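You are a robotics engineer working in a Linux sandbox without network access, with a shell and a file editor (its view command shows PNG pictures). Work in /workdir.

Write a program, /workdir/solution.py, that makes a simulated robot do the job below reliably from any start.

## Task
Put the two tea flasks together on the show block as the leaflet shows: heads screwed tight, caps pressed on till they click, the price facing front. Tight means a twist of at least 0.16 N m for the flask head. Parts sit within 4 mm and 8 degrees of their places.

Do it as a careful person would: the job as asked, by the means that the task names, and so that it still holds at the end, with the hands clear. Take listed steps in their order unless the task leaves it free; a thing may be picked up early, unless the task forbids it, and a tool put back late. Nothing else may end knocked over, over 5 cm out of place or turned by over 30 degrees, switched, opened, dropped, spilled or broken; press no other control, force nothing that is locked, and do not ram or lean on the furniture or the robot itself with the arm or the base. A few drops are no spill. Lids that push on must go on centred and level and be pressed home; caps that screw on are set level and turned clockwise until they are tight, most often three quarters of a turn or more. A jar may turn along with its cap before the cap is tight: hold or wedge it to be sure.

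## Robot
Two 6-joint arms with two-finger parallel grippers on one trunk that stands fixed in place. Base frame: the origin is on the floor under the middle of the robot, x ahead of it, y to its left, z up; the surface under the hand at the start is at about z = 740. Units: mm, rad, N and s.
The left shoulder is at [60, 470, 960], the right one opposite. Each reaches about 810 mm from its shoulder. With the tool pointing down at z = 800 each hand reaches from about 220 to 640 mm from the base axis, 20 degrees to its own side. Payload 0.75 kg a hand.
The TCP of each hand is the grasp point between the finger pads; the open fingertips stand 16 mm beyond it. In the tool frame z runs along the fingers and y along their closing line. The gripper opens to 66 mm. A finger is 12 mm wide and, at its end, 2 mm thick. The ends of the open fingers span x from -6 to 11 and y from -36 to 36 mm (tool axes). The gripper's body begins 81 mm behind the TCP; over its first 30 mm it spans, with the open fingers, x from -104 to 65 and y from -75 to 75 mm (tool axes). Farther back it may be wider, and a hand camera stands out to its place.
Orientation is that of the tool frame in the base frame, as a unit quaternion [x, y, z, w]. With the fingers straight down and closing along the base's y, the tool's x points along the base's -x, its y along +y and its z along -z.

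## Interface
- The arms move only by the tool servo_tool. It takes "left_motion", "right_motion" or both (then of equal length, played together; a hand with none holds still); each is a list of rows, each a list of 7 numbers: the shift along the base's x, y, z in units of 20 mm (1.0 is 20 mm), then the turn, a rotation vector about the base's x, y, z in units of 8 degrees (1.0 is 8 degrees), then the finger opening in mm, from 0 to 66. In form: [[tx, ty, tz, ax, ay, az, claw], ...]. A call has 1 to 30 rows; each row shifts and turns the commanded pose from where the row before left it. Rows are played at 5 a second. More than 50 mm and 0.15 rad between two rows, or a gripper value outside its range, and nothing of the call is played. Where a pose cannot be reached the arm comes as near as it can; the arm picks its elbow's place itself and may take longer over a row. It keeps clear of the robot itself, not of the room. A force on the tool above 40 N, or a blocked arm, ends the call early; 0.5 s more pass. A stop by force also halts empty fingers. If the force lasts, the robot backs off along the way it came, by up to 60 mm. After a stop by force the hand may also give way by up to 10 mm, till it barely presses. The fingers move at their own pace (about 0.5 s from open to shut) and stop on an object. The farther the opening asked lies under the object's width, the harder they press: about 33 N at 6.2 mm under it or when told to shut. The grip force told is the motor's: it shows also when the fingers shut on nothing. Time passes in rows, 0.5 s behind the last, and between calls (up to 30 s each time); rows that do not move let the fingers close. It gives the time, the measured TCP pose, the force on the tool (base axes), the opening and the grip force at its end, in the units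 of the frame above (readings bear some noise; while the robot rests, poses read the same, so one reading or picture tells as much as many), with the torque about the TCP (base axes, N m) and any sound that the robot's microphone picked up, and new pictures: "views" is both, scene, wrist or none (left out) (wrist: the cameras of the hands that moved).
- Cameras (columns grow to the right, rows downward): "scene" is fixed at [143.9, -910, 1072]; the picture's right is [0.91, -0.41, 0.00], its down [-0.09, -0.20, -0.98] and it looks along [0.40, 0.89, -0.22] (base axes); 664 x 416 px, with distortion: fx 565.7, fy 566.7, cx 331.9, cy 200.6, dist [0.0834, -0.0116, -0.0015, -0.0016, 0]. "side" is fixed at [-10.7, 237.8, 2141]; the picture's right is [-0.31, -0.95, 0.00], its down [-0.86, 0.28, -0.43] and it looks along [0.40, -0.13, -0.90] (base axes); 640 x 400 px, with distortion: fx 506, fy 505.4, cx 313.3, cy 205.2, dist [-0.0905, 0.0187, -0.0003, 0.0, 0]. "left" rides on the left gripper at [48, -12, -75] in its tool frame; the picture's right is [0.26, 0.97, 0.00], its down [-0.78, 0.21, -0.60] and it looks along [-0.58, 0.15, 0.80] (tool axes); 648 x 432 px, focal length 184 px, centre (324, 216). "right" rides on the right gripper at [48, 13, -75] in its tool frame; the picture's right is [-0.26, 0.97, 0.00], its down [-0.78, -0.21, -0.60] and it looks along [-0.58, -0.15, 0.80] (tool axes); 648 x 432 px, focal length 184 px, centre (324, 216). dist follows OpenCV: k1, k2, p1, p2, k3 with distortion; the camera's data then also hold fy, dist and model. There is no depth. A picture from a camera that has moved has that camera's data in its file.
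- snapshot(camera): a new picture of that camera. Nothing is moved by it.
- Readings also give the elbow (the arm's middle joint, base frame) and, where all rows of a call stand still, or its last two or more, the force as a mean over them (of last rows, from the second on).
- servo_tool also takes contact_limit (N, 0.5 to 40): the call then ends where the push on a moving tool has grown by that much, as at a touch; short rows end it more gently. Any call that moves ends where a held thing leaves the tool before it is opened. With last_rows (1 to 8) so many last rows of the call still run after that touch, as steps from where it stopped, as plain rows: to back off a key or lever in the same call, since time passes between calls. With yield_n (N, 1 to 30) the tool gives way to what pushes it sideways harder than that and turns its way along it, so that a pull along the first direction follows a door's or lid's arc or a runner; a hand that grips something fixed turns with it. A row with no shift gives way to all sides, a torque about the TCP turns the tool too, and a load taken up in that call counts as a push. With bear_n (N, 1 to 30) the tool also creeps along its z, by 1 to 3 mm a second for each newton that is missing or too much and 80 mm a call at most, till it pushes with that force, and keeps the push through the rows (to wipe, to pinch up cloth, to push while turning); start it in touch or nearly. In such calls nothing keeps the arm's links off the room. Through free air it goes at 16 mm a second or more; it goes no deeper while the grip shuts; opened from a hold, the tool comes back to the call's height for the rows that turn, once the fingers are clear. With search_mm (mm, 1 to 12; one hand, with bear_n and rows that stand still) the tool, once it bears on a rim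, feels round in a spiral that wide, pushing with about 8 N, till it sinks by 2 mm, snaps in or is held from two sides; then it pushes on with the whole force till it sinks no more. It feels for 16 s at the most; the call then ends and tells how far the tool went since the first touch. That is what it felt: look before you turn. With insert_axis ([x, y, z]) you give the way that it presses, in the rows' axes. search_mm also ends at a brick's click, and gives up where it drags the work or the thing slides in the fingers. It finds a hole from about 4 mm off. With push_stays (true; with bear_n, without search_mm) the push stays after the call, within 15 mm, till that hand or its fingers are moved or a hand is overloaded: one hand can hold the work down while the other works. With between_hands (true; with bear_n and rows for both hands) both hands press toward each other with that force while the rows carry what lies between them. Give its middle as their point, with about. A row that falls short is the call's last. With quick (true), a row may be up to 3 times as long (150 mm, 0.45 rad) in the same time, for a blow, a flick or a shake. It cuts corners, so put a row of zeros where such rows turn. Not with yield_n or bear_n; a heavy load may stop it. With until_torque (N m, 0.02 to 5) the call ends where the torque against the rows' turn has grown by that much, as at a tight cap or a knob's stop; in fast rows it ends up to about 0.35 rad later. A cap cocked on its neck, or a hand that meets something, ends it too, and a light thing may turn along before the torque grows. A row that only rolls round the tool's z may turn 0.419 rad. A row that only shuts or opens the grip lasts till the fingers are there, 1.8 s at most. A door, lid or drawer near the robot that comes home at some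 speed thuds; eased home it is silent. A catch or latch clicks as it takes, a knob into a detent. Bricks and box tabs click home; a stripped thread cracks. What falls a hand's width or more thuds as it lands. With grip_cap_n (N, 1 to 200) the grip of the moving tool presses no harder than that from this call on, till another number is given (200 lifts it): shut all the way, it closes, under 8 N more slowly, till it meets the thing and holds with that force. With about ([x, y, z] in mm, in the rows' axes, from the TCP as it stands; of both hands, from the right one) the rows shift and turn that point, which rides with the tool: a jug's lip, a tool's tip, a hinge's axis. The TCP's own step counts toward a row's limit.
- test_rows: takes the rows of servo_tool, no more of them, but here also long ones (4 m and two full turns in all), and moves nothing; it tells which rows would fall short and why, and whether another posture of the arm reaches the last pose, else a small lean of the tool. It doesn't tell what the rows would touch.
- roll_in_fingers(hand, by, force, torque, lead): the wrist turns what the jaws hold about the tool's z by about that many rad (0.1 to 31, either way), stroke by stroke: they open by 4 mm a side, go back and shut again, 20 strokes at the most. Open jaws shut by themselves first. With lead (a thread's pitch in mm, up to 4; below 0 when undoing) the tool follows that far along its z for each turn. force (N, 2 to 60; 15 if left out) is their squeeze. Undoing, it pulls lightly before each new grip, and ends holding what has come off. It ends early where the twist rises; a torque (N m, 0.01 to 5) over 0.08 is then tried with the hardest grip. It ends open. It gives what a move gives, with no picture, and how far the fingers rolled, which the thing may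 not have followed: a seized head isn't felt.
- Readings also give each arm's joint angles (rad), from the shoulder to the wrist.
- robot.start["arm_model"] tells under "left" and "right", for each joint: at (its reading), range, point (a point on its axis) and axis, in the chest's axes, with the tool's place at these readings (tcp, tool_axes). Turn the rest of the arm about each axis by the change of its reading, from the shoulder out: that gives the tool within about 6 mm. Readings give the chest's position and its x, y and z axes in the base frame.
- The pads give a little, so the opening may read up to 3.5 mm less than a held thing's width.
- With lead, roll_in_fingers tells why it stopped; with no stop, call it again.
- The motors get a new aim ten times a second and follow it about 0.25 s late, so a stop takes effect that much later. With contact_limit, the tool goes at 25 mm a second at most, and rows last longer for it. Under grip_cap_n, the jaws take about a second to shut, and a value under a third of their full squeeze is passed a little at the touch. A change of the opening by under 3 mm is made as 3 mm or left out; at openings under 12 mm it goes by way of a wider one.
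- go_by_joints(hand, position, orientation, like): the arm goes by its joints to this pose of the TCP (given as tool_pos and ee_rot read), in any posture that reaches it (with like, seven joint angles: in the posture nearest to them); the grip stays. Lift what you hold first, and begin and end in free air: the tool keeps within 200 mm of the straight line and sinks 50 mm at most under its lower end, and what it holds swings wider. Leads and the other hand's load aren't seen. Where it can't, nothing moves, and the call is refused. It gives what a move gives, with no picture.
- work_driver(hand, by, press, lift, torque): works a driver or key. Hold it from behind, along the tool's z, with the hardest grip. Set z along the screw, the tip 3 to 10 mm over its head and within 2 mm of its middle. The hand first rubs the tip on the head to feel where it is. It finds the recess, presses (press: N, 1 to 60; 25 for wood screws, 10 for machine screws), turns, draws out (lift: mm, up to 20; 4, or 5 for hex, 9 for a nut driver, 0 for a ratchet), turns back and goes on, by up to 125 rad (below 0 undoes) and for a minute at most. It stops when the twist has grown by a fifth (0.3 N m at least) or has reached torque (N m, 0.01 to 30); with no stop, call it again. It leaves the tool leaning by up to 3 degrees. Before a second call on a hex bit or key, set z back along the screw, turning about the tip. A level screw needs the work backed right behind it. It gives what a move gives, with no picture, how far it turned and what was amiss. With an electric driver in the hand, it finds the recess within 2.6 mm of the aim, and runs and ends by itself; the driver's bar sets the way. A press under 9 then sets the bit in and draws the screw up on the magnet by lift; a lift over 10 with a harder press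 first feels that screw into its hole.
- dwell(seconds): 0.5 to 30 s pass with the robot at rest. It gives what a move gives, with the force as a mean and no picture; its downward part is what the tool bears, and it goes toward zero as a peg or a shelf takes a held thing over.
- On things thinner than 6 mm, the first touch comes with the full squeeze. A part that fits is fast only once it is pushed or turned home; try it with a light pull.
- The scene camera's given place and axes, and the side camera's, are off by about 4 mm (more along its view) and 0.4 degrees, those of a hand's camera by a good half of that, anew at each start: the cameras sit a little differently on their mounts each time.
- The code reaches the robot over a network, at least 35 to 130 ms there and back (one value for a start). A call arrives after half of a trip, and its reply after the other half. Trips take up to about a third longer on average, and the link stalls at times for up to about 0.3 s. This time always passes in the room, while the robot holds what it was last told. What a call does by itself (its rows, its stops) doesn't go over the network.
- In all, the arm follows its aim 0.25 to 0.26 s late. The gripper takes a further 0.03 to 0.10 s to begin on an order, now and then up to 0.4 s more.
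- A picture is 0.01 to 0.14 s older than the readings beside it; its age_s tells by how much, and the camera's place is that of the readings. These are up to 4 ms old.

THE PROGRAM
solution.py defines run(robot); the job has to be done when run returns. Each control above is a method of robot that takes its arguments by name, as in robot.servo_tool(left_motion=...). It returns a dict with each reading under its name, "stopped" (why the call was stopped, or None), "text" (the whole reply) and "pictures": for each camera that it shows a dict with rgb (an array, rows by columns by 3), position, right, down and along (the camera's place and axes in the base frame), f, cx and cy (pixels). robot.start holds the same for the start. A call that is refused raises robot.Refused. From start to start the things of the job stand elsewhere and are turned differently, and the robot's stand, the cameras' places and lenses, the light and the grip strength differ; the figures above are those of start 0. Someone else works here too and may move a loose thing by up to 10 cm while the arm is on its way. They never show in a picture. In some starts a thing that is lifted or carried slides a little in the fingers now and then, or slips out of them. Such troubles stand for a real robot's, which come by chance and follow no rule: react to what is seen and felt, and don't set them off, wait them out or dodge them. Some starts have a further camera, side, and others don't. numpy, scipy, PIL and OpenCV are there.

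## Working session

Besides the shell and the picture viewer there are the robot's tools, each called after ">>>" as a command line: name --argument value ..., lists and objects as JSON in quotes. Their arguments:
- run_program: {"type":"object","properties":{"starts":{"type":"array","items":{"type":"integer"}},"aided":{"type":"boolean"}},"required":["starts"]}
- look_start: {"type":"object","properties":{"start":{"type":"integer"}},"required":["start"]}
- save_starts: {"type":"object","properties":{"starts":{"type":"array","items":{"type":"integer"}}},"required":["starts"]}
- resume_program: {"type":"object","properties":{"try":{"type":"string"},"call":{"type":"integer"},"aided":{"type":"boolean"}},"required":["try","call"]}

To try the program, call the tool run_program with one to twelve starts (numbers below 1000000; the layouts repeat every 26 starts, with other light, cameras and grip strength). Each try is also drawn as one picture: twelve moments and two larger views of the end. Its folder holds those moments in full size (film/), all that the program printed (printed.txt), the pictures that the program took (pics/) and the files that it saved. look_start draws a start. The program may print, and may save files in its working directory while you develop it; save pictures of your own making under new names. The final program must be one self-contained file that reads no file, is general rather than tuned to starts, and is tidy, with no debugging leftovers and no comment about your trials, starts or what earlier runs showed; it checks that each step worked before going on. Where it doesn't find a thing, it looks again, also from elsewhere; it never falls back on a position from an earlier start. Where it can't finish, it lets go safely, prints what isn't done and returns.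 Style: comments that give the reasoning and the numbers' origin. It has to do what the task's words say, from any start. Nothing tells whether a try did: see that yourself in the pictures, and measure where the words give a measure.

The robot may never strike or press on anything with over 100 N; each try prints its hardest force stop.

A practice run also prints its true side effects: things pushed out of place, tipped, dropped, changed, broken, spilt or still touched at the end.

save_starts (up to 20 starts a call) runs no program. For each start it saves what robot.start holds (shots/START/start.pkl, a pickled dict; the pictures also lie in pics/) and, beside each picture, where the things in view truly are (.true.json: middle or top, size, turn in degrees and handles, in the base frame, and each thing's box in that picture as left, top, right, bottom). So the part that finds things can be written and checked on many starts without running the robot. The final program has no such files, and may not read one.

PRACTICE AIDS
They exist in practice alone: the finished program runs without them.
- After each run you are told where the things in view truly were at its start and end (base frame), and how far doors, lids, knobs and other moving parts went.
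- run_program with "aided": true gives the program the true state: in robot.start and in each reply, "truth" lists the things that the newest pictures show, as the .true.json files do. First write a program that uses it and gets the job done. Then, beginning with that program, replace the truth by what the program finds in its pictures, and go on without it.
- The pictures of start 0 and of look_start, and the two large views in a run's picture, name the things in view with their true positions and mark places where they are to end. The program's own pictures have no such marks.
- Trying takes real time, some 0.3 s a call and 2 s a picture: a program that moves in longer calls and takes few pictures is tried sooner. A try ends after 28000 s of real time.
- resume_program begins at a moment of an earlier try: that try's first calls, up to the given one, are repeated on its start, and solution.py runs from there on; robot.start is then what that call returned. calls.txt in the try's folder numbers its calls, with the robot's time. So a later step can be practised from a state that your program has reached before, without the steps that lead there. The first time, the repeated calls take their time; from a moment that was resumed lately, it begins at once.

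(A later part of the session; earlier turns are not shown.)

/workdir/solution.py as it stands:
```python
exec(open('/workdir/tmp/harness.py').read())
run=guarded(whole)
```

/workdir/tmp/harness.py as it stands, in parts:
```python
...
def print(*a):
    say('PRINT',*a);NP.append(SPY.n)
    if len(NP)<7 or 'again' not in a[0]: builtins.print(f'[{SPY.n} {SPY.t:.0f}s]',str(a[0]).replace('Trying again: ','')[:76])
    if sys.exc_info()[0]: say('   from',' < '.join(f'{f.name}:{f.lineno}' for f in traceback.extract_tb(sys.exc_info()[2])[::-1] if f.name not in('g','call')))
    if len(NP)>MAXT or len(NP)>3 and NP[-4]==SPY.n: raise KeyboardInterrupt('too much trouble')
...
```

```bash
cd /workdir; grep -n "confirm" tmp/mock.py; for r in 037_start150 037_start152 038_start156 030_start89; do echo == $r; grep -B5 -m2 "! servo.*left the tool" runs/$r/dev.txt | cut -c1-150; done
```

```text
13:Room.look=look;Room.confirm=lambda s,p,pic:True;Hands.check_held=lambda s,a,p:None;Room.watch_block=lambda s,a,p:None
== 037_start150
[233 406s]  plan left left strainer to [ 15.4  58.6 851.6] cost 2.2 tilt 60 world tilt 60 az -20 [-4.6  7.4 17.5 -2.5 -3.8  2.2]
[235 411s]  rest left strainer True 0.74/1 e-t [-0.2  1.2 -1. ] tilt 0/0 z748
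[237 413s]  rest left strainer True 0.73/1 e-t [-0.5  1.2 -1. ] tilt 0/0 z748
[240 420s]   settle 3 [ 0.1 -0.  -0.1] [-0.3  0.1  0.2]
[242 422s]  rest left strainer True 0.74/1 e-t [-0.8  1.5 -1.1] tilt 0/0 z748
[245 431s]    ! servo_tool stopped in row 12 (left hand): the held thing left the tool; the commanded pose is now the measured one []
== 037_start152
[199 358s]  rest left strainer True 0.71/1 e-t [-0.8  1.3 -0.8] tilt 86/85 z728
[201 360s]  rest left strainer True 0.71/1 e-t [-0.6  1.5 -0.7] tilt 86/85 z728
[203 363s]  rest left strainer True 0.64/1 e-t [-1.4  1.1 -0.3] tilt 88/85 z728
[205 366s]   settle 1 [-0.6  0.6  0.4] [0.5 0.2 0.1]
[208 371s]  held  0.71/5 gap 32.0 pad [-1.6  0.6 10.5] e-t [-4.6 -0.3  0.4] tilt 91/85 z779
[209 374s]    ! servo_tool stopped in row 5 (left hand): the held thing left the tool; the commanded pose is now the measured one []
== 038_start156
[407 682s]  rest left strainer True 0.76/1 e-t [ 0.4 -0.1 -1. ] tilt 0/0 z748
[409 684s]  rest left strainer True 0.78/1 e-t [ 0.3 -0.1 -1. ] tilt 0/0 z748
[413 691s]  held  0.80/1 gap 39.4 pad [ 0.1  0.  47.9] e-t [ 0.2 -0.3 -1.3] tilt 1/1 z804
[413 691s] == left strainer  ['left'] pics 134
[413 691s] TEST aside
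[414 695s]    ! servo_tool stopped in row 12 (left hand): the held thing left the tool; the commanded pose is now the measured one []
--
[431 745s]   settle 1 [-0.6 -0.2 -0.4] [0.1 0.  0.1]
[433 747s]  rest left strainer True 0.63/1 e-t [-0.4 -0.3  1. ] tilt 84/84 z738
[436 754s]   settle 2 [ 1.1 -0.1  0.9] [ 0.  -0.2  0.2]
[439 760s]  held  0.66/1 gap 38.8 pad [ 4.6 -0.  46.2] e-t [-0.1 -0.9  0.9] tilt 84/85 z791
[439 760s] == left strainer  ['left'] pics 141
[440 763s]    ! servo_tool stopped in row 8 (left hand): the held thing left the tool; the commanded pose is now the measured one []
== 030_start89
[237 400s]  rest right strainer True 0.63/1 e-t [-0.   0.2  0.1] tilt 0/0 z748
[239 402s]  rest right strainer True 0.69/1 e-t [ 0.1 -0.   0. ] tilt 0/0 z748
[240 403s]   settle 1 [-0.6  1.   0.1] [ 0.8  0.4 -0.3]
[242 405s]  rest right strainer True 0.70/1 e-t [0.  0.1 0. ] tilt 0/0 z748
[246 411s]   settle 3 [-0.9  0.8 -1.3] [ 0.3  0.2 -0.2]
[248 416s]    ! servo_tool stopped in row 9 (right hand): the held thing left the tool; the commanded pose is now the measured one []
```

```bash
cd /workdir; sed -i 's/Room.confirm=lambda s,p,pic:True/Room.confirm=lambda s,p,pic,needed=0:1/' tmp/mock.py; timeout 400 python3 tmp/mock.py 34 2>&1 | tail -2 | cut -c1-200; rm -rf src_bak_042; cp -r src src_bak_042
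```

```text
leaflet 0.76 [160.52  -0.36 746.  ]
34 robot s 983.5 170 pics 34 strokes cpu 49
```

>>> run_program --starts '[221,247,142,242,244,229,230,232,233,224,225,249]' --aided true

```text
start 221: the program ran to its end; ended at 1230 s after 692 calls; force stops 0; side effects: none; picture: runs/042_start221/film.png
truly, at the start (base frame, mm): flask boot middle [384.0, 105.0, 761.0], turned -1.0 degrees; tea flask middle [643.0, 150.0, 813.0], turned -90.0 degrees; tea strainer middle [669.0, 242.0, 773.0], turned 73.0 degrees; carry ring middle [484.0, 125.0, 759.0], turned 0.0 degrees; flask boot middle [499.0, -322.0, 761.0], turned -176.0 degrees; tea flask middle [661.0, -247.0, 813.0], turned -113.0 degrees; tea strainer middle [719.0, -471.0, 773.0], turned -121.0 degrees; carry ring middle [484.0, -225.0, 759.0], turned 0.0 degrees; price sign middle [428.0, -50.0, 772.0], turned -90.0 degrees; flask head middle [636.0, 315.0, 766.0], turned -173.0 degrees; spout cap middle [473.0, 320.0, 757.0], turned -90.0 degrees; flask head middle [643.0, -430.0, 766.0], turned -90.0 degrees; spout cap middle [486.0, -414.0, 757.0], turned -118.0 degrees; blue kit board middle [553.0, -50.0, 750.0], turned -90.0 degrees; show block middle [576.0, -50.0, 760.0], turned -90.0 degrees
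truly, at the end (base frame, mm): flask boot middle [592.0, 9.0, 773.0], turned -108.0 degrees; tea flask middle [593.0, 9.0, 829.0], turned -24.0 degrees; tea strainer middle [594.0, 8.0, 877.0], turned 78.0 degrees; carry ring middle [594.0, 20.0, 879.0], turned 89.0 degrees; flask boot middle [590.0, -112.0, 773.0], turned 133.0 degrees; tea flask middle [590.0, -113.0, 829.0], turned -103.0 degrees; tea strainer middle [590.0, -113.0, 877.0], turned -81.0 degrees; carry ring middle [590.0, -123.0, 879.0], turned -90.0 degrees; price sign middle [531.0, -51.0, 784.0], turned -90.0 degrees; flask head middle [593.0, 9.0, 902.0], turned 64.0 degrees; spout cap middle [593.0, 9.0, 918.0], turned -111.0 degrees; flask head middle [590.0, -113.0, 902.0], turned 140.0 degrees; spout cap middle [590.0, -113.0, 918.0], turned -88.0 degrees; grey tub middle [418.0, -725.0, 760.0], turned -90.0 degrees; security tag middle [248.0, -740.0, 750.0], turned -110.0 degrees; blue kit board middle [553.0, -50.0, 750.0], turned -90.0 degrees
[692 1230s] Done: both flasks and the price sign stand on the show block.

start 247: the program ran to its end; ended at 1250 s after 732 calls; force stops 0; side effects: none; picture: runs/042_start247/film.png
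truly, at the start (base frame, mm): flask boot middle [384.0, 105.0, 761.0], turned -1.0 degrees; tea flask middle [643.0, 150.0, 813.0], turned -90.0 degrees; tea strainer middle [669.0, 242.0, 773.0], turned 73.0 degrees; carry ring middle [484.0, 125.0, 759.0], turned 0.0 degrees; flask boot middle [499.0, -322.0, 761.0], turned -176.0 degrees; tea flask middle [661.0, -247.0, 813.0], turned -113.0 degrees; tea strainer middle [719.0, -471.0, 773.0], turned -121.0 degrees; carry ring middle [484.0, -225.0, 759.0], turned 0.0 degrees; price sign middle [428.0, -50.0, 772.0], turned -90.0 degrees; flask head middle [636.0, 315.0, 766.0], turned -173.0 degrees; spout cap middle [473.0, 320.0, 757.0], turned -90.0 degrees; flask head middle [643.0, -430.0, 766.0], turned -90.0 degrees; spout cap middle [486.0, -414.0, 757.0], turned -118.0 degrees; blue kit board middle [553.0, -50.0, 750.0], turned -90.0 degrees; show block middle [576.0, -50.0, 760.0], turned -90.0 degrees
truly, at the end (base frame, mm): flask boot middle [593.0, 9.0, 773.0], turned -120.0 degrees; tea flask middle [594.0, 9.0, 829.0], turned -20.0 degrees; tea strainer middle [593.0, 9.0, 877.0], turned 77.0 degrees; carry ring middle [593.0, 20.0, 879.0], turned 92.0 degrees; flask boot middle [591.0, -112.0, 773.0], turned 134.0 degrees; tea flask middle [591.0, -113.0, 829.0], turned -93.0 degrees; tea strainer middle [592.0, -114.0, 877.0], turned -81.0 degrees; carry ring middle [592.0, -124.0, 879.0], turned -90.0 degrees; price sign middle [532.0, -51.0, 784.0], turned -90.0 degrees; flask head middle [594.0, 9.0, 902.0], turned 67.0 degrees; spout cap middle [594.0, 9.0, 918.0], turned -112.0 degrees; flask head middle [591.0, -113.0, 902.0], turned 139.0 degrees; spout cap middle [591.0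, -113.0, 918.0], turned -89.0 degrees; grey tub middle [418.0, -725.0, 760.0], turned -90.0 degrees; security tag middle [248.0, -740.0, 750.0], turned -110.0 degrees; blue kit board middle [553.0, -50.0, 750.0], turned -90.0 degrees
[732 1250s] Done: both flasks and the price sign stand on the show block.

start 142: the program ran to its end; ended at 1236 s after 689 calls; force stops 0; side effects: none; picture: runs/042_start142/film.png
truly, at the start (base frame, mm): flask boot middle [407.0, 43.0, 761.0], turned 134.0 degrees; tea flask middle [643.0, 150.0, 813.0], turned -90.0 degrees; tea strainer middle [535.0, 336.0, 773.0], turned -173.0 degrees; carry ring middle [484.0, 125.0, 759.0], turned 0.0 degrees; flask boot middle [441.0, -142.0, 761.0], turned 18.0 degrees; tea flask middle [643.0, -250.0, 813.0], turned -90.0 degrees; tea strainer middle [714.0, -376.0, 773.0], turned 149.0 degrees; carry ring middle [484.0, -225.0, 759.0], turned 0.0 degrees; price sign middle [428.0, -50.0, 772.0], turned -90.0 degrees; flask head middle [643.0, 330.0, 766.0], turned -90.0 degrees; spout cap middle [473.0, 320.0, 757.0], turned -90.0 degrees; flask head middle [625.0, -396.0, 766.0], turned -44.0 degrees; spout cap middle [473.0, -420.0, 757.0], turned -90.0 degrees; blue kit board middle [553.0, -50.0, 750.0], turned -90.0 degrees; show block middle [575.0, -50.0, 760.0], turned -90.0 degrees
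truly, at the end (base frame, mm): flask boot middle [593.0, 9.0, 773.0], turned 85.0 degrees; tea flask middle [593.0, 10.0, 829.0], turned -96.0 degrees; tea strainer middle [593.0, 10.0, 877.0], turned 151.0 degrees; carry ring middle [592.0, 21.0, 879.0], turned 91.0 degrees; flask boot middle [592.0, -110.0, 773.0], turned -114.0 degrees; tea flask middle [591.0, -110.0, 829.0], turned -81.0 degrees; tea strainer middle [591.0, -110.0, 877.0], turned 175.0 degrees; carry ring middle [592.0, -120.0, 879.0], turned -90.0 degrees; price sign middle [531.0, -51.0, 784.0], turned -90.0 degrees; flask head middle [593.0, 10.0, 902.0], turned 143.0 degrees; spout cap middle [593.0, 10.0, 918.0], turned -111.0 degrees; flask head middle [591.0, -110.0, 902.0], turned 165.0 degrees; spout cap middle [591.0, -110.0, 918.0], turned -71.0 degrees; grey tub middle [418.0, -725.0, 760.0], turned -90.0 degrees; security tag middle [248.0, -740.0, 750.0], turned -110.0 degrees; blue kit board middle [553.0, -50.0, 750.0], turned -90.0 degrees
[689 1236s] Done: both flasks and the price sign stand on the show block.

start 242: the program ran to its end; ended at 1377 s after 742 calls; force stops 0; side effects: none; picture: runs/042_start242/film.png
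truly, at the start (base frame, mm): flask boot middle [379.0, 222.0, 760.0], turned -158.0 degrees; tea flask middle [644.0, 169.0, 813.0], turned -76.0 degrees; tea strainer middle [770.0, 292.0, 758.0], turned 99.0 degrees; carry ring middle [484.0, 125.0, 759.0], turned 0.0 degrees; flask boot middle [337.0, -137.0, 753.0], turned -124.0 degrees; tea flask middle [627.0, -263.0, 813.0], turned 175.0 degrees; tea strainer middle [699.0, -363.0, 773.0], turned 115.0 degrees; carry ring middle [484.0, -225.0, 759.0], turned 0.0 degrees; price sign middle [428.0, -50.0, 772.0], turned -90.0 degrees; flask head middle [635.0, 346.0, 766.0], turned 92.0 degrees; spout cap middle [492.0, 324.0, 757.0], turned 38.0 degrees; flask head middle [643.0, -430.0, 766.0], turned -90.0 degrees; spout cap middle [466.0, -411.0, 757.0], turned -18.0 degrees; blue kit board middle [553.0, -50.0, 750.0], turned -90.0 degrees; show block middle [576.0, -50.0, 760.0], turned -90.0 degrees
truly, at the end (base frame, mm): flask boot middle [591.0, 8.0, 773.0], turned -93.0 degrees; tea flask middle [590.0, 8.0, 829.0], turned -31.0 degrees; tea strainer middle [590.0, 8.0, 877.0], turned 126.0 degrees; carry ring middle [590.0, 19.0, 879.0], turned 91.0 degrees; flask boot middle [591.0, -112.0, 773.0], turned 151.0 degrees; tea flask middle [590.0, -112.0, 829.0], turned -173.0 degrees; tea strainer middle [591.0, -113.0, 877.0], turned 135.0 degrees; carry ring middle [592.0, -123.0, 879.0], turned -86.0 degrees; price sign middle [531.0, -51.0, 784.0], turned -90.0 degrees; flask head middle [590.0, 8.0, 902.0], turned -174.0 degrees; spout cap middle [590.0, 8.0, 918.0], turned 17.0 degrees; flask head middle [590.0, -112.0, 902.0], turned 130.0 degrees; spout cap middle [590.0, -112.0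, 918.0], turned 2.0 degrees; grey tub middle [418.0, -725.0, 760.0], turned -90.0 degrees; blue kit board middle [553.0, -50.0, 750.0], turned -90.0 degrees; show block middle [576.0, -51.0, 760.0], turned -90.0 degrees
[224 433s] the left arm cannot go that way.
[742 1377s] Done: both flasks and the price sign stand on the show block.

start 244: the program ran to its end; ended at 1456 s after 786 calls; force stops 0; side effects: none; picture: runs/042_start244/film.png
truly, at the start (base frame, mm): flask boot middle [376.0, 113.0, 760.0], turned 159.0 degrees; tea flask middle [643.0, 150.0, 813.0], turned -90.0 degrees; tea strainer middle [583.0, 234.0, 773.0], turned 24.0 degrees; carry ring middle [484.0, 125.0, 759.0], turned 0.0 degrees; flask boot middle [501.0, -338.0, 761.0], turned -52.0 degrees; tea flask middle [631.0, -255.0, 813.0], turned -145.0 degrees; tea strainer middle [775.0, -310.0, 758.0], turned -90.0 degrees; carry ring middle [484.0, -225.0, 759.0], turned 0.0 degrees; price sign middle [428.0, -50.0, 772.0], turned -90.0 degrees; flask head middle [643.0, 330.0, 766.0], turned -90.0 degrees; spout cap middle [476.0, 337.0, 757.0], turned 71.0 degrees; flask head middle [643.0, -430.0, 766.0], turned -90.0 degrees; spout cap middle [473.0, -420.0, 757.0], turned -90.0 degrees; blue kit board middle [553.0, -50.0, 750.0], turned -90.0 degrees; show block middle [576.0, -50.0, 760.0], turned -90.0 degrees
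truly, at the end (base frame, mm): flask boot middle [592.0, 10.0, 773.0], turned -133.0 degrees; tea flask middle [593.0, 10.0, 829.0], turned -43.0 degrees; tea strainer middle [592.0, 10.0, 877.0], turned 78.0 degrees; carry ring middle [592.0, 21.0, 879.0], turned 90.0 degrees; flask boot middle [591.0, -112.0, 773.0], turned -139.0 degrees; tea flask middle [591.0, -112.0, 829.0], turned -134.0 degrees; tea strainer middle [592.0, -112.0, 877.0], turned 53.0 degrees; carry ring middle [591.0, -123.0, 879.0], turned -88.0 degrees; price sign middle [530.0, -50.0, 784.0], turned -90.0 degrees; flask head middle [593.0, 10.0, 902.0], turned 80.0 degrees; spout cap middle [593.0, 10.0, 918.0], turned 51.0 degrees; flask head middle [591.0, -112.0, 902.0], turned 130.0 degrees; spout cap middle [591.0, -112.0, 918.0], turned -62.0 degrees; grey tub middle [418.0, -725.0, 760.0], turned -90.0 degrees; security tag middle [248.0, -740.0, 750.0], turned -110.0 degrees; blue kit board middle [553.0, -50.0, 750.0], turned -90.0 degrees
[786 1456s] Done: both flasks and the price sign stand on the show block.

start 229: the program ran to its end; ended at 1243 s after 711 calls; force stops 0; side effects: none; picture: runs/042_start229/film.png
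truly, at the start (base frame, mm): flask boot middle [390.0, 398.0, 761.0], turned -1.0 degrees; tea flask middle [643.0, 200.0, 813.0], turned -90.0 degrees; tea strainer middle [603.0, 312.0, 773.0], turned 55.0 degrees; carry ring middle [484.0, 175.0, 759.0], turned 0.0 degrees; flask boot middle [386.0, -218.0, 761.0], turned 152.0 degrees; tea flask middle [643.0, -200.0, 813.0], turned -90.0 degrees; tea strainer middle [535.0, -483.0, 758.0], turned -174.0 degrees; carry ring middle [484.0, -175.0, 759.0], turned 0.0 degrees; price sign middle [428.0, 0.0, 772.0], turned -90.0 degrees; flask head middle [643.0, 380.0, 766.0], turned -90.0 degrees; spout cap middle [473.0, 370.0, 757.0], turned -90.0 degrees; flask head middle [643.0, -380.0, 766.0], turned -90.0 degrees; spout cap middle [487.0, -383.0, 757.0], turned -179.0 degrees; blue kit board middle [553.0, 0.0, 750.0], turned -90.0 degrees; show block middle [575.0, 0.0, 760.0], turned -90.0 degrees
truly, at the end (base frame, mm): flask boot middle [592.0, 60.0, 773.0], turned 179.0 degrees; tea flask middle [592.0, 60.0, 829.0], turned -97.0 degrees; tea strainer middle [592.0, 60.0, 877.0], turned 59.0 degrees; carry ring middle [591.0, 71.0, 879.0], turned 92.0 degrees; flask boot middle [591.0, -61.0, 773.0], turned 84.0 degrees; tea flask middle [591.0, -62.0, 829.0], turned -64.0 degrees; tea strainer middle [591.0, -62.0, 877.0], turned -89.0 degrees; carry ring middle [591.0, -73.0, 879.0], turned -89.0 degrees; price sign middle [533.0, 0.0, 784.0], turned -90.0 degrees; flask head middle [592.0, 60.0, 902.0], turned 103.0 degrees; spout cap middle [592.0, 60.0, 918.0], turned -118.0 degrees; flask head middle [591.0, -62.0, 902.0], turned 115.0 degrees; spout cap middle [591.0, -62.0, 918.0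], turned -160.0 degrees; grey tub middle [418.0, -675.0, 760.0], turned -90.0 degrees; security tag middle [248.0, -690.0, 750.0], turned -110.0 degrees; blue kit board middle [553.0, 0.0, 750.0], turned -90.0 degrees
[711 1243s] Done: both flasks and the price sign stand on the show block.

start 230: the program ran to its end; ended at 1373 s after 786 calls; force stops 0; side effects: none; picture: runs/042_start230/film.png
truly, at the start (base frame, mm): flask boot middle [375.0, 334.0, 759.0], turned -61.0 degrees; tea flask middle [643.0, 250.0, 813.0], turned -90.0 degrees; tea strainer middle [778.0, 350.0, 758.0], turned -84.0 degrees; carry ring middle [484.0, 225.0, 759.0], turned 0.0 degrees; flask boot middle [379.0, -138.0, 760.0], turned 175.0 degrees; tea flask middle [633.0, -150.0, 813.0], turned 82.0 degrees; tea strainer middle [717.0, -256.0, 773.0], turned -70.0 degrees; carry ring middle [484.0, -125.0, 759.0], turned 0.0 degrees; price sign middle [428.0, 50.0, 772.0], turned -90.0 degrees; flask head middle [660.0, 418.0, 766.0], turned -95.0 degrees; spout cap middle [473.0, 420.0, 757.0], turned -90.0 degrees; flask head middle [634.0, -340.0, 766.0], turned -33.0 degrees; spout cap middle [473.0, -320.0, 757.0], turned -90.0 degrees; blue kit board middle [553.0, 50.0, 750.0], turned -90.0 degrees; show block middle [576.0, 50.0, 760.0], turned -90.0 degrees
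truly, at the end (base frame, mm): flask boot middle [592.0, 110.0, 773.0], turned 98.0 degrees; tea flask middle [592.0, 110.0, 829.0], turned -99.0 degrees; tea strainer middle [592.0, 109.0, 877.0], turned -74.0 degrees; carry ring middle [592.0, 120.0, 879.0], turned 90.0 degrees; flask boot middle [590.0, -10.0, 773.0], turned -71.0 degrees; tea flask middle [590.0, -11.0, 829.0], turned 87.0 degrees; tea strainer middle [590.0, -10.0, 877.0], turned -57.0 degrees; carry ring middle [590.0, -22.0, 879.0], turned -89.0 degrees; price sign middle [532.0, 50.0, 784.0], turned -90.0 degrees; flask head middle [592.0, 110.0, 902.0], turned 76.0 degrees; spout cap middle [592.0, 110.0, 918.0], turned -110.0 degrees; flask head middle [590.0, -11.0, 902.0], turned -105.0 degrees; spout cap middle [590.0, -11.0, 918.0], turned -61.0 degrees; grey tub middle [418.0, -625.0, 760.0], turned -90.0 degrees; security tag middle [248.0, -640.0, 750.0], turned -110.0 degrees; blue kit board middle [553.0, 50.0, 750.0], turned -90.0 degrees
[786 1373s] Done: both flasks and the price sign stand on the show block.

start 232: the program ran to its end; ended at 1202 s after 683 calls; force stops 0; side effects: none; picture: runs/042_start232/film.png
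truly, at the start (base frame, mm): flask boot middle [422.0, 326.0, 761.0], turned -120.0 degrees; tea flask middle [643.0, 250.0, 813.0], turned -90.0 degrees; tea strainer middle [543.0, 292.0, 773.0], turned 78.0 degrees; carry ring middle [484.0, 225.0, 759.0], turned 0.0 degrees; flask boot middle [473.0, -225.0, 761.0], turned -90.0 degrees; tea flask middle [643.0, -150.0, 813.0], turned -90.0 degrees; tea strainer middle [578.0, -427.0, 758.0], turned -17.0 degrees; carry ring middle [484.0, -125.0, 759.0], turned 0.0 degrees; price sign middle [428.0, 50.0, 772.0], turned -90.0 degrees; flask head middle [643.0, 430.0, 766.0], turned -90.0 degrees; spout cap middle [473.0, 420.0, 757.0], turned -90.0 degrees; flask head middle [643.0, -330.0, 766.0], turned -90.0 degrees; spout cap middle [473.0, -320.0, 757.0], turned -90.0 degrees; blue kit board middle [553.0, 50.0, 750.0], turned -90.0 degrees; show block middle [575.0, 50.0, 760.0], turned -90.0 degrees
truly, at the end (base frame, mm): flask boot middle [590.0, 109.0, 773.0], turned 83.0 degrees; tea flask middle [590.0, 109.0, 829.0], turned -100.0 degrees; tea strainer middle [591.0, 108.0, 877.0], turned 68.0 degrees; carry ring middle [590.0, 120.0, 879.0], turned 92.0 degrees; flask boot middle [590.0, -9.0, 773.0], turned 132.0 degrees; tea flask middle [590.0, -9.0, 829.0], turned -78.0 degrees; tea strainer middle [591.0, -10.0, 877.0], turned 56.0 degrees; carry ring middle [591.0, -21.0, 879.0], turned -89.0 degrees; price sign middle [531.0, 51.0, 784.0], turned -90.0 degrees; flask head middle [590.0, 109.0, 902.0], turned 80.0 degrees; spout cap middle [590.0, 109.0, 918.0], turned -110.0 degrees; flask head middle [590.0, -9.0, 902.0], turned -165.0 degrees; spout cap middle [590.0, -9.0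, 918.0], turned -70.0 degrees; grey tub middle [418.0, -625.0, 760.0], turned -90.0 degrees; blue kit board middle [553.0, 50.0, 750.0], turned -90.0 degrees; show block middle [575.0, 50.0, 760.0], turned -90.0 degrees
[683 1202s] Done: both flasks and the price sign stand on the show block.

start 233: the program ran to its end; ended at 1336 s after 711 calls; force stops 0; side effects: none; picture: runs/042_start233/film.png
truly, at the start (base frame, mm): flask boot middle [386.0, 299.0, 761.0], turned -85.0 degrees; tea flask middle [651.0, 263.0, 813.0], turned -116.0 degrees; tea strainer middle [771.0, 358.0, 758.0], turned 80.0 degrees; carry ring middle [484.0, 225.0, 759.0], turned 0.0 degrees; flask boot middle [374.0, -183.0, 759.0], turned 148.0 degrees; tea flask middle [648.0, -135.0, 813.0], turned -162.0 degrees; tea strainer middle [530.0, -314.0, 773.0], turned -77.0 degrees; carry ring middle [484.0, -125.0, 759.0], turned 0.0 degrees; price sign middle [428.0, 50.0, 772.0], turned -90.0 degrees; flask head middle [631.0, 397.0, 766.0], turned 69.0 degrees; spout cap middle [473.0, 420.0, 757.0], turned -90.0 degrees; flask head middle [643.0, -330.0, 766.0], turned -90.0 degrees; spout cap middle [473.0, -320.0, 757.0], turned -90.0 degrees; blue kit board middle [553.0, 50.0, 750.0], turned -90.0 degrees; show block middle [576.0, 50.0, 760.0], turned -90.0 degrees
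truly, at the end (base frame, mm): flask boot middle [592.0, 110.0, 773.0], turned 104.0 degrees; tea flask middle [591.0, 109.0, 829.0], turned -131.0 degrees; tea strainer middle [592.0, 109.0, 877.0], turned -23.0 degrees; carry ring middle [592.0, 120.0, 879.0], turned 89.0 degrees; flask boot middle [594.0, -10.0, 773.0], turned -68.0 degrees; tea flask middle [594.0, -10.0, 829.0], turned -152.0 degrees; tea strainer middle [594.0, -10.0, 877.0], turned -61.0 degrees; carry ring middle [594.0, -21.0, 879.0], turned -89.0 degrees; price sign middle [532.0, 50.0, 784.0], turned -90.0 degrees; flask head middle [591.0, 109.0, 902.0], turned -116.0 degrees; spout cap middle [591.0, 109.0, 918.0], turned -109.0 degrees; flask head middle [594.0, -10.0, 902.0], turned 102.0 degrees; spout cap middle [594.0, -10.0, 918.0], turned -68.0 degrees; grey tub middle [418.0, -625.0, 760.0], turned -90.0 degrees; blue kit board middle [553.0, 50.0, 750.0], turned -90.0 degrees; show block middle [577.0, 50.0, 760.0], turned -90.0 degrees
[711 1336s] Done: both flasks and the price sign stand on the show block.

start 224: the program ran to its end; ended at 1335 s after 722 calls; force stops 0; side effects: none; picture: runs/042_start224/film.png
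truly, at the start (base frame, mm): flask boot middle [367.0, 103.0, 758.0], turned -112.0 degrees; tea flask middle [643.0, 150.0, 813.0], turned -90.0 degrees; tea strainer middle [709.0, 229.0, 773.0], turned 74.0 degrees; carry ring middle [484.0, 125.0, 759.0], turned 0.0 degrees; flask boot middle [302.0, -120.0, 753.0], turned 152.0 degrees; tea flask middle [643.0, -250.0, 813.0], turned -90.0 degrees; tea strainer middle [551.0, -381.0, 773.0], turned 90.0 degrees; carry ring middle [484.0, -225.0, 759.0], turned 0.0 degrees; price sign middle [428.0, -50.0, 772.0], turned -90.0 degrees; flask head middle [643.0, 330.0, 766.0], turned -90.0 degrees; spout cap middle [466.0, 340.0, 757.0], turned -38.0 degrees; flask head middle [649.0, -397.0, 766.0], turned 40.0 degrees; spout cap middle [473.0, -420.0, 757.0], turned -90.0 degrees; blue kit board middle [553.0, -50.0, 750.0], turned -90.0 degrees; show block middle [576.0, -50.0, 760.0], turned -90.0 degrees
truly, at the end (base frame, mm): flask boot middle [591.0, 9.0, 773.0], turned -144.0 degrees; tea flask middle [592.0, 9.0, 829.0], turned -36.0 degrees; tea strainer middle [591.0, 10.0, 877.0], turned 68.0 degrees; carry ring middle [592.0, 20.0, 879.0], turned 90.0 degrees; flask boot middle [590.0, -110.0, 773.0], turned 56.0 degrees; tea flask middle [590.0, -110.0, 829.0], turned -78.0 degrees; tea strainer middle [590.0, -111.0, 877.0], turned 111.0 degrees; carry ring middle [590.0, -121.0, 879.0], turned -88.0 degrees; price sign middle [530.0, -51.0, 784.0], turned -90.0 degrees; flask head middle [592.0, 9.0, 902.0], turned 26.0 degrees; spout cap middle [592.0, 9.0, 918.0], turned -58.0 degrees; flask head middle [590.0, -110.0, 902.0], turned -107.0 degrees; spout cap middle [590.0, -110.0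, 918.0], turned -70.0 degrees; grey tub middle [418.0, -725.0, 760.0], turned -90.0 degrees; security tag middle [248.0, -740.0, 750.0], turned -110.0 degrees; blue kit board middle [553.0, -50.0, 750.0], turned -90.0 degrees
[722 1335s] Done: both flasks and the price sign stand on the show block.

start 225: the program ran to its end; ended at 1300 s after 742 calls; force stops 0; side effects: none; picture: runs/042_start225/film.png
truly, at the start (base frame, mm): flask boot middle [377.0, 197.0, 760.0], turned -55.0 degrees; tea flask middle [643.0, 250.0, 813.0], turned -90.0 degrees; tea strainer middle [571.0, 464.0, 773.0], turned 80.0 degrees; carry ring middle [484.0, 225.0, 759.0], turned 0.0 degrees; flask boot middle [385.0, -365.0, 761.0], turned 153.0 degrees; tea flask middle [643.0, -150.0, 813.0], turned -90.0 degrees; tea strainer middle [717.0, -365.0, 773.0], turned 39.0 degrees; carry ring middle [484.0, -125.0, 759.0], turned 0.0 degrees; price sign middle [428.0, 50.0, 772.0], turned -90.0 degrees; flask head middle [649.0, 379.0, 766.0], turned -128.0 degrees; spout cap middle [458.0, 405.0, 757.0], turned -14.0 degrees; flask head middle [643.0, -330.0, 766.0], turned -90.0 degrees; spout cap middle [473.0, -320.0, 757.0], turned -90.0 degrees; blue kit board middle [553.0, 50.0, 750.0], turned -90.0 degrees; show block middle [575.0, 50.0, 760.0], turned -90.0 degrees
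truly, at the end (base frame, mm): flask boot middle [591.0, 112.0, 773.0], turned -50.0 degrees; tea flask middle [590.0, 112.0, 829.0], turned -100.0 degrees; tea strainer middle [591.0, 111.0, 877.0], turned 48.0 degrees; carry ring middle [591.0, 122.0, 879.0], turned 90.0 degrees; flask boot middle [593.0, -9.0, 773.0], turned 57.0 degrees; tea flask middle [593.0, -8.0, 829.0], turned -84.0 degrees; tea strainer middle [593.0, -9.0, 877.0], turned 44.0 degrees; carry ring middle [593.0, -20.0, 879.0], turned -90.0 degrees; price sign middle [533.0, 51.0, 784.0], turned -90.0 degrees; flask head middle [590.0, 112.0, 902.0], turned 41.0 degrees; spout cap middle [590.0, 112.0, 918.0], turned -46.0 degrees; flask head middle [593.0, -8.0, 902.0], turned 55.0 degrees; spout cap middle [593.0, -8.0, 918.0], turned -65.0 degrees; grey tub middle [418.0, -625.0, 760.0], turned -90.0 degrees; security tag middle [248.0, -640.0, 750.0], turned -110.0 degrees; blue kit board middle [553.0, 50.0, 750.0], turned -90.0 degrees
[742 1300s] Done: both flasks and the price sign stand on the show block.

start 249: the program ran to its end; ended at 1689 s after 916 calls; force stops 0; side effects: none; picture: runs/042_start249/film.png
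truly, at the start (base frame, mm): flask boot middle [444.0, 360.0, 761.0], turned 4.0 degrees; tea flask middle [693.0, 150.0, 813.0], turned -90.0 degrees; tea strainer middle [626.0, 322.0, 773.0], turned 117.0 degrees; carry ring middle [534.0, 125.0, 759.0], turned 0.0 degrees; flask boot middle [412.0, -293.0, 758.0], turned 178.0 degrees; tea flask middle [693.0, -250.0, 813.0], turned -90.0 degrees; tea strainer middle [599.0, -307.0, 773.0], turned 94.0 degrees; carry ring middle [534.0, -225.0, 759.0], turned 0.0 degrees; price sign middle [478.0, -50.0, 772.0], turned -90.0 degrees; flask head middle [693.0, 330.0, 766.0], turned -90.0 degrees; spout cap middle [523.0, 320.0, 757.0], turned -90.0 degrees; flask head middle [693.0, -430.0, 766.0], turned -90.0 degrees; spout cap middle [529.0, -438.0, 757.0], turned 54.0 degrees; blue kit board middle [603.0, -50.0, 750.0], turned -90.0 degrees; show block middle [625.0, -50.0, 760.0], turned -90.0 degrees
truly, at the end (base frame, mm): flask boot middle [642.0, 8.0, 773.0], turned -139.0 degrees; tea flask middle [642.0, 8.0, 829.0], turned -11.0 degrees; tea strainer middle [642.0, 8.0, 877.0], turned 95.0 degrees; carry ring middle [641.0, 19.0, 879.0], turned 89.0 degrees; flask boot middle [642.0, -112.0, 773.0], turned 60.0 degrees; tea flask middle [641.0, -113.0, 829.0], turned -133.0 degrees; tea strainer middle [642.0, -112.0, 877.0], turned -166.0 degrees; carry ring middle [642.0, -123.0, 879.0], turned -89.0 degrees; price sign middle [584.0, -51.0, 784.0], turned -91.0 degrees; flask head middle [642.0, 8.0, 902.0], turned 112.0 degrees; spout cap middle [642.0, 8.0, 918.0], turned -67.0 degrees; flask head middle [641.0, -113.0, 902.0], turned 118.0 degrees; spout cap middle [641.0, -113.0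, 918.0], turned 95.0 degrees; grey tub middle [468.0, -725.0, 760.0], turned -90.0 degrees; security tag middle [298.0, -740.0, 750.0], turned -110.0 degrees; blue kit board middle [603.0, -50.0, 750.0], turned -90.0 degrees
[34 74s] the left arm stopped: stopped in row 5 (left hand): the held thing left the 
[916 1689s] Done: both flasks and the price sign stand on the show block.
```

```bash
cd /workdir; ls; ls runs | tail -5; ls -la src; diff -r src src_bak_042 && echo same; cat src/[a-z]_*.py > solution.py; python3 -c "import solution; print('ok')"; wc solution.py
```

```text
pics
runs
shots
solution.py
src
src_bak_027
src_bak_028
src_bak_030
src_bak_031
src_bak_032
src_bak_036
src_bak_037
src_bak_039
src_bak_042
start0
tmp
042_start233
042_start242
042_start244
042_start247
042_start249
total 124
drwxr-xr-x  2 agent agent  4096 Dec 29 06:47 .
drwxr-xr-x 17 agent agent  4096 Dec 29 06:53 ..
-rw-r--r--  1 agent agent  2020 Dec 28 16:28 a_geom.py
-rw-r--r--  1 agent agent 16172 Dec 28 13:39 b_vision.py
-rw-r--r--  1 agent agent  6626 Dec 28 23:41 c_kit.py
-rw-r--r--  1 agent agent 19288 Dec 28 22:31 d_arm.py
-rw-r--r--  1 agent agent 10899 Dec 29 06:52 e_find.py
-rw-r--r--  1 agent agent 15203 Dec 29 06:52 f_room.py
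-rw-r--r--  1 agent agent 12616 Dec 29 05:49 g_hands.py
-rw-r--r--  1 agent agent 24529 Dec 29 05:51 h_job.py
same
ok
  2038  13885 107353 solution.py
```

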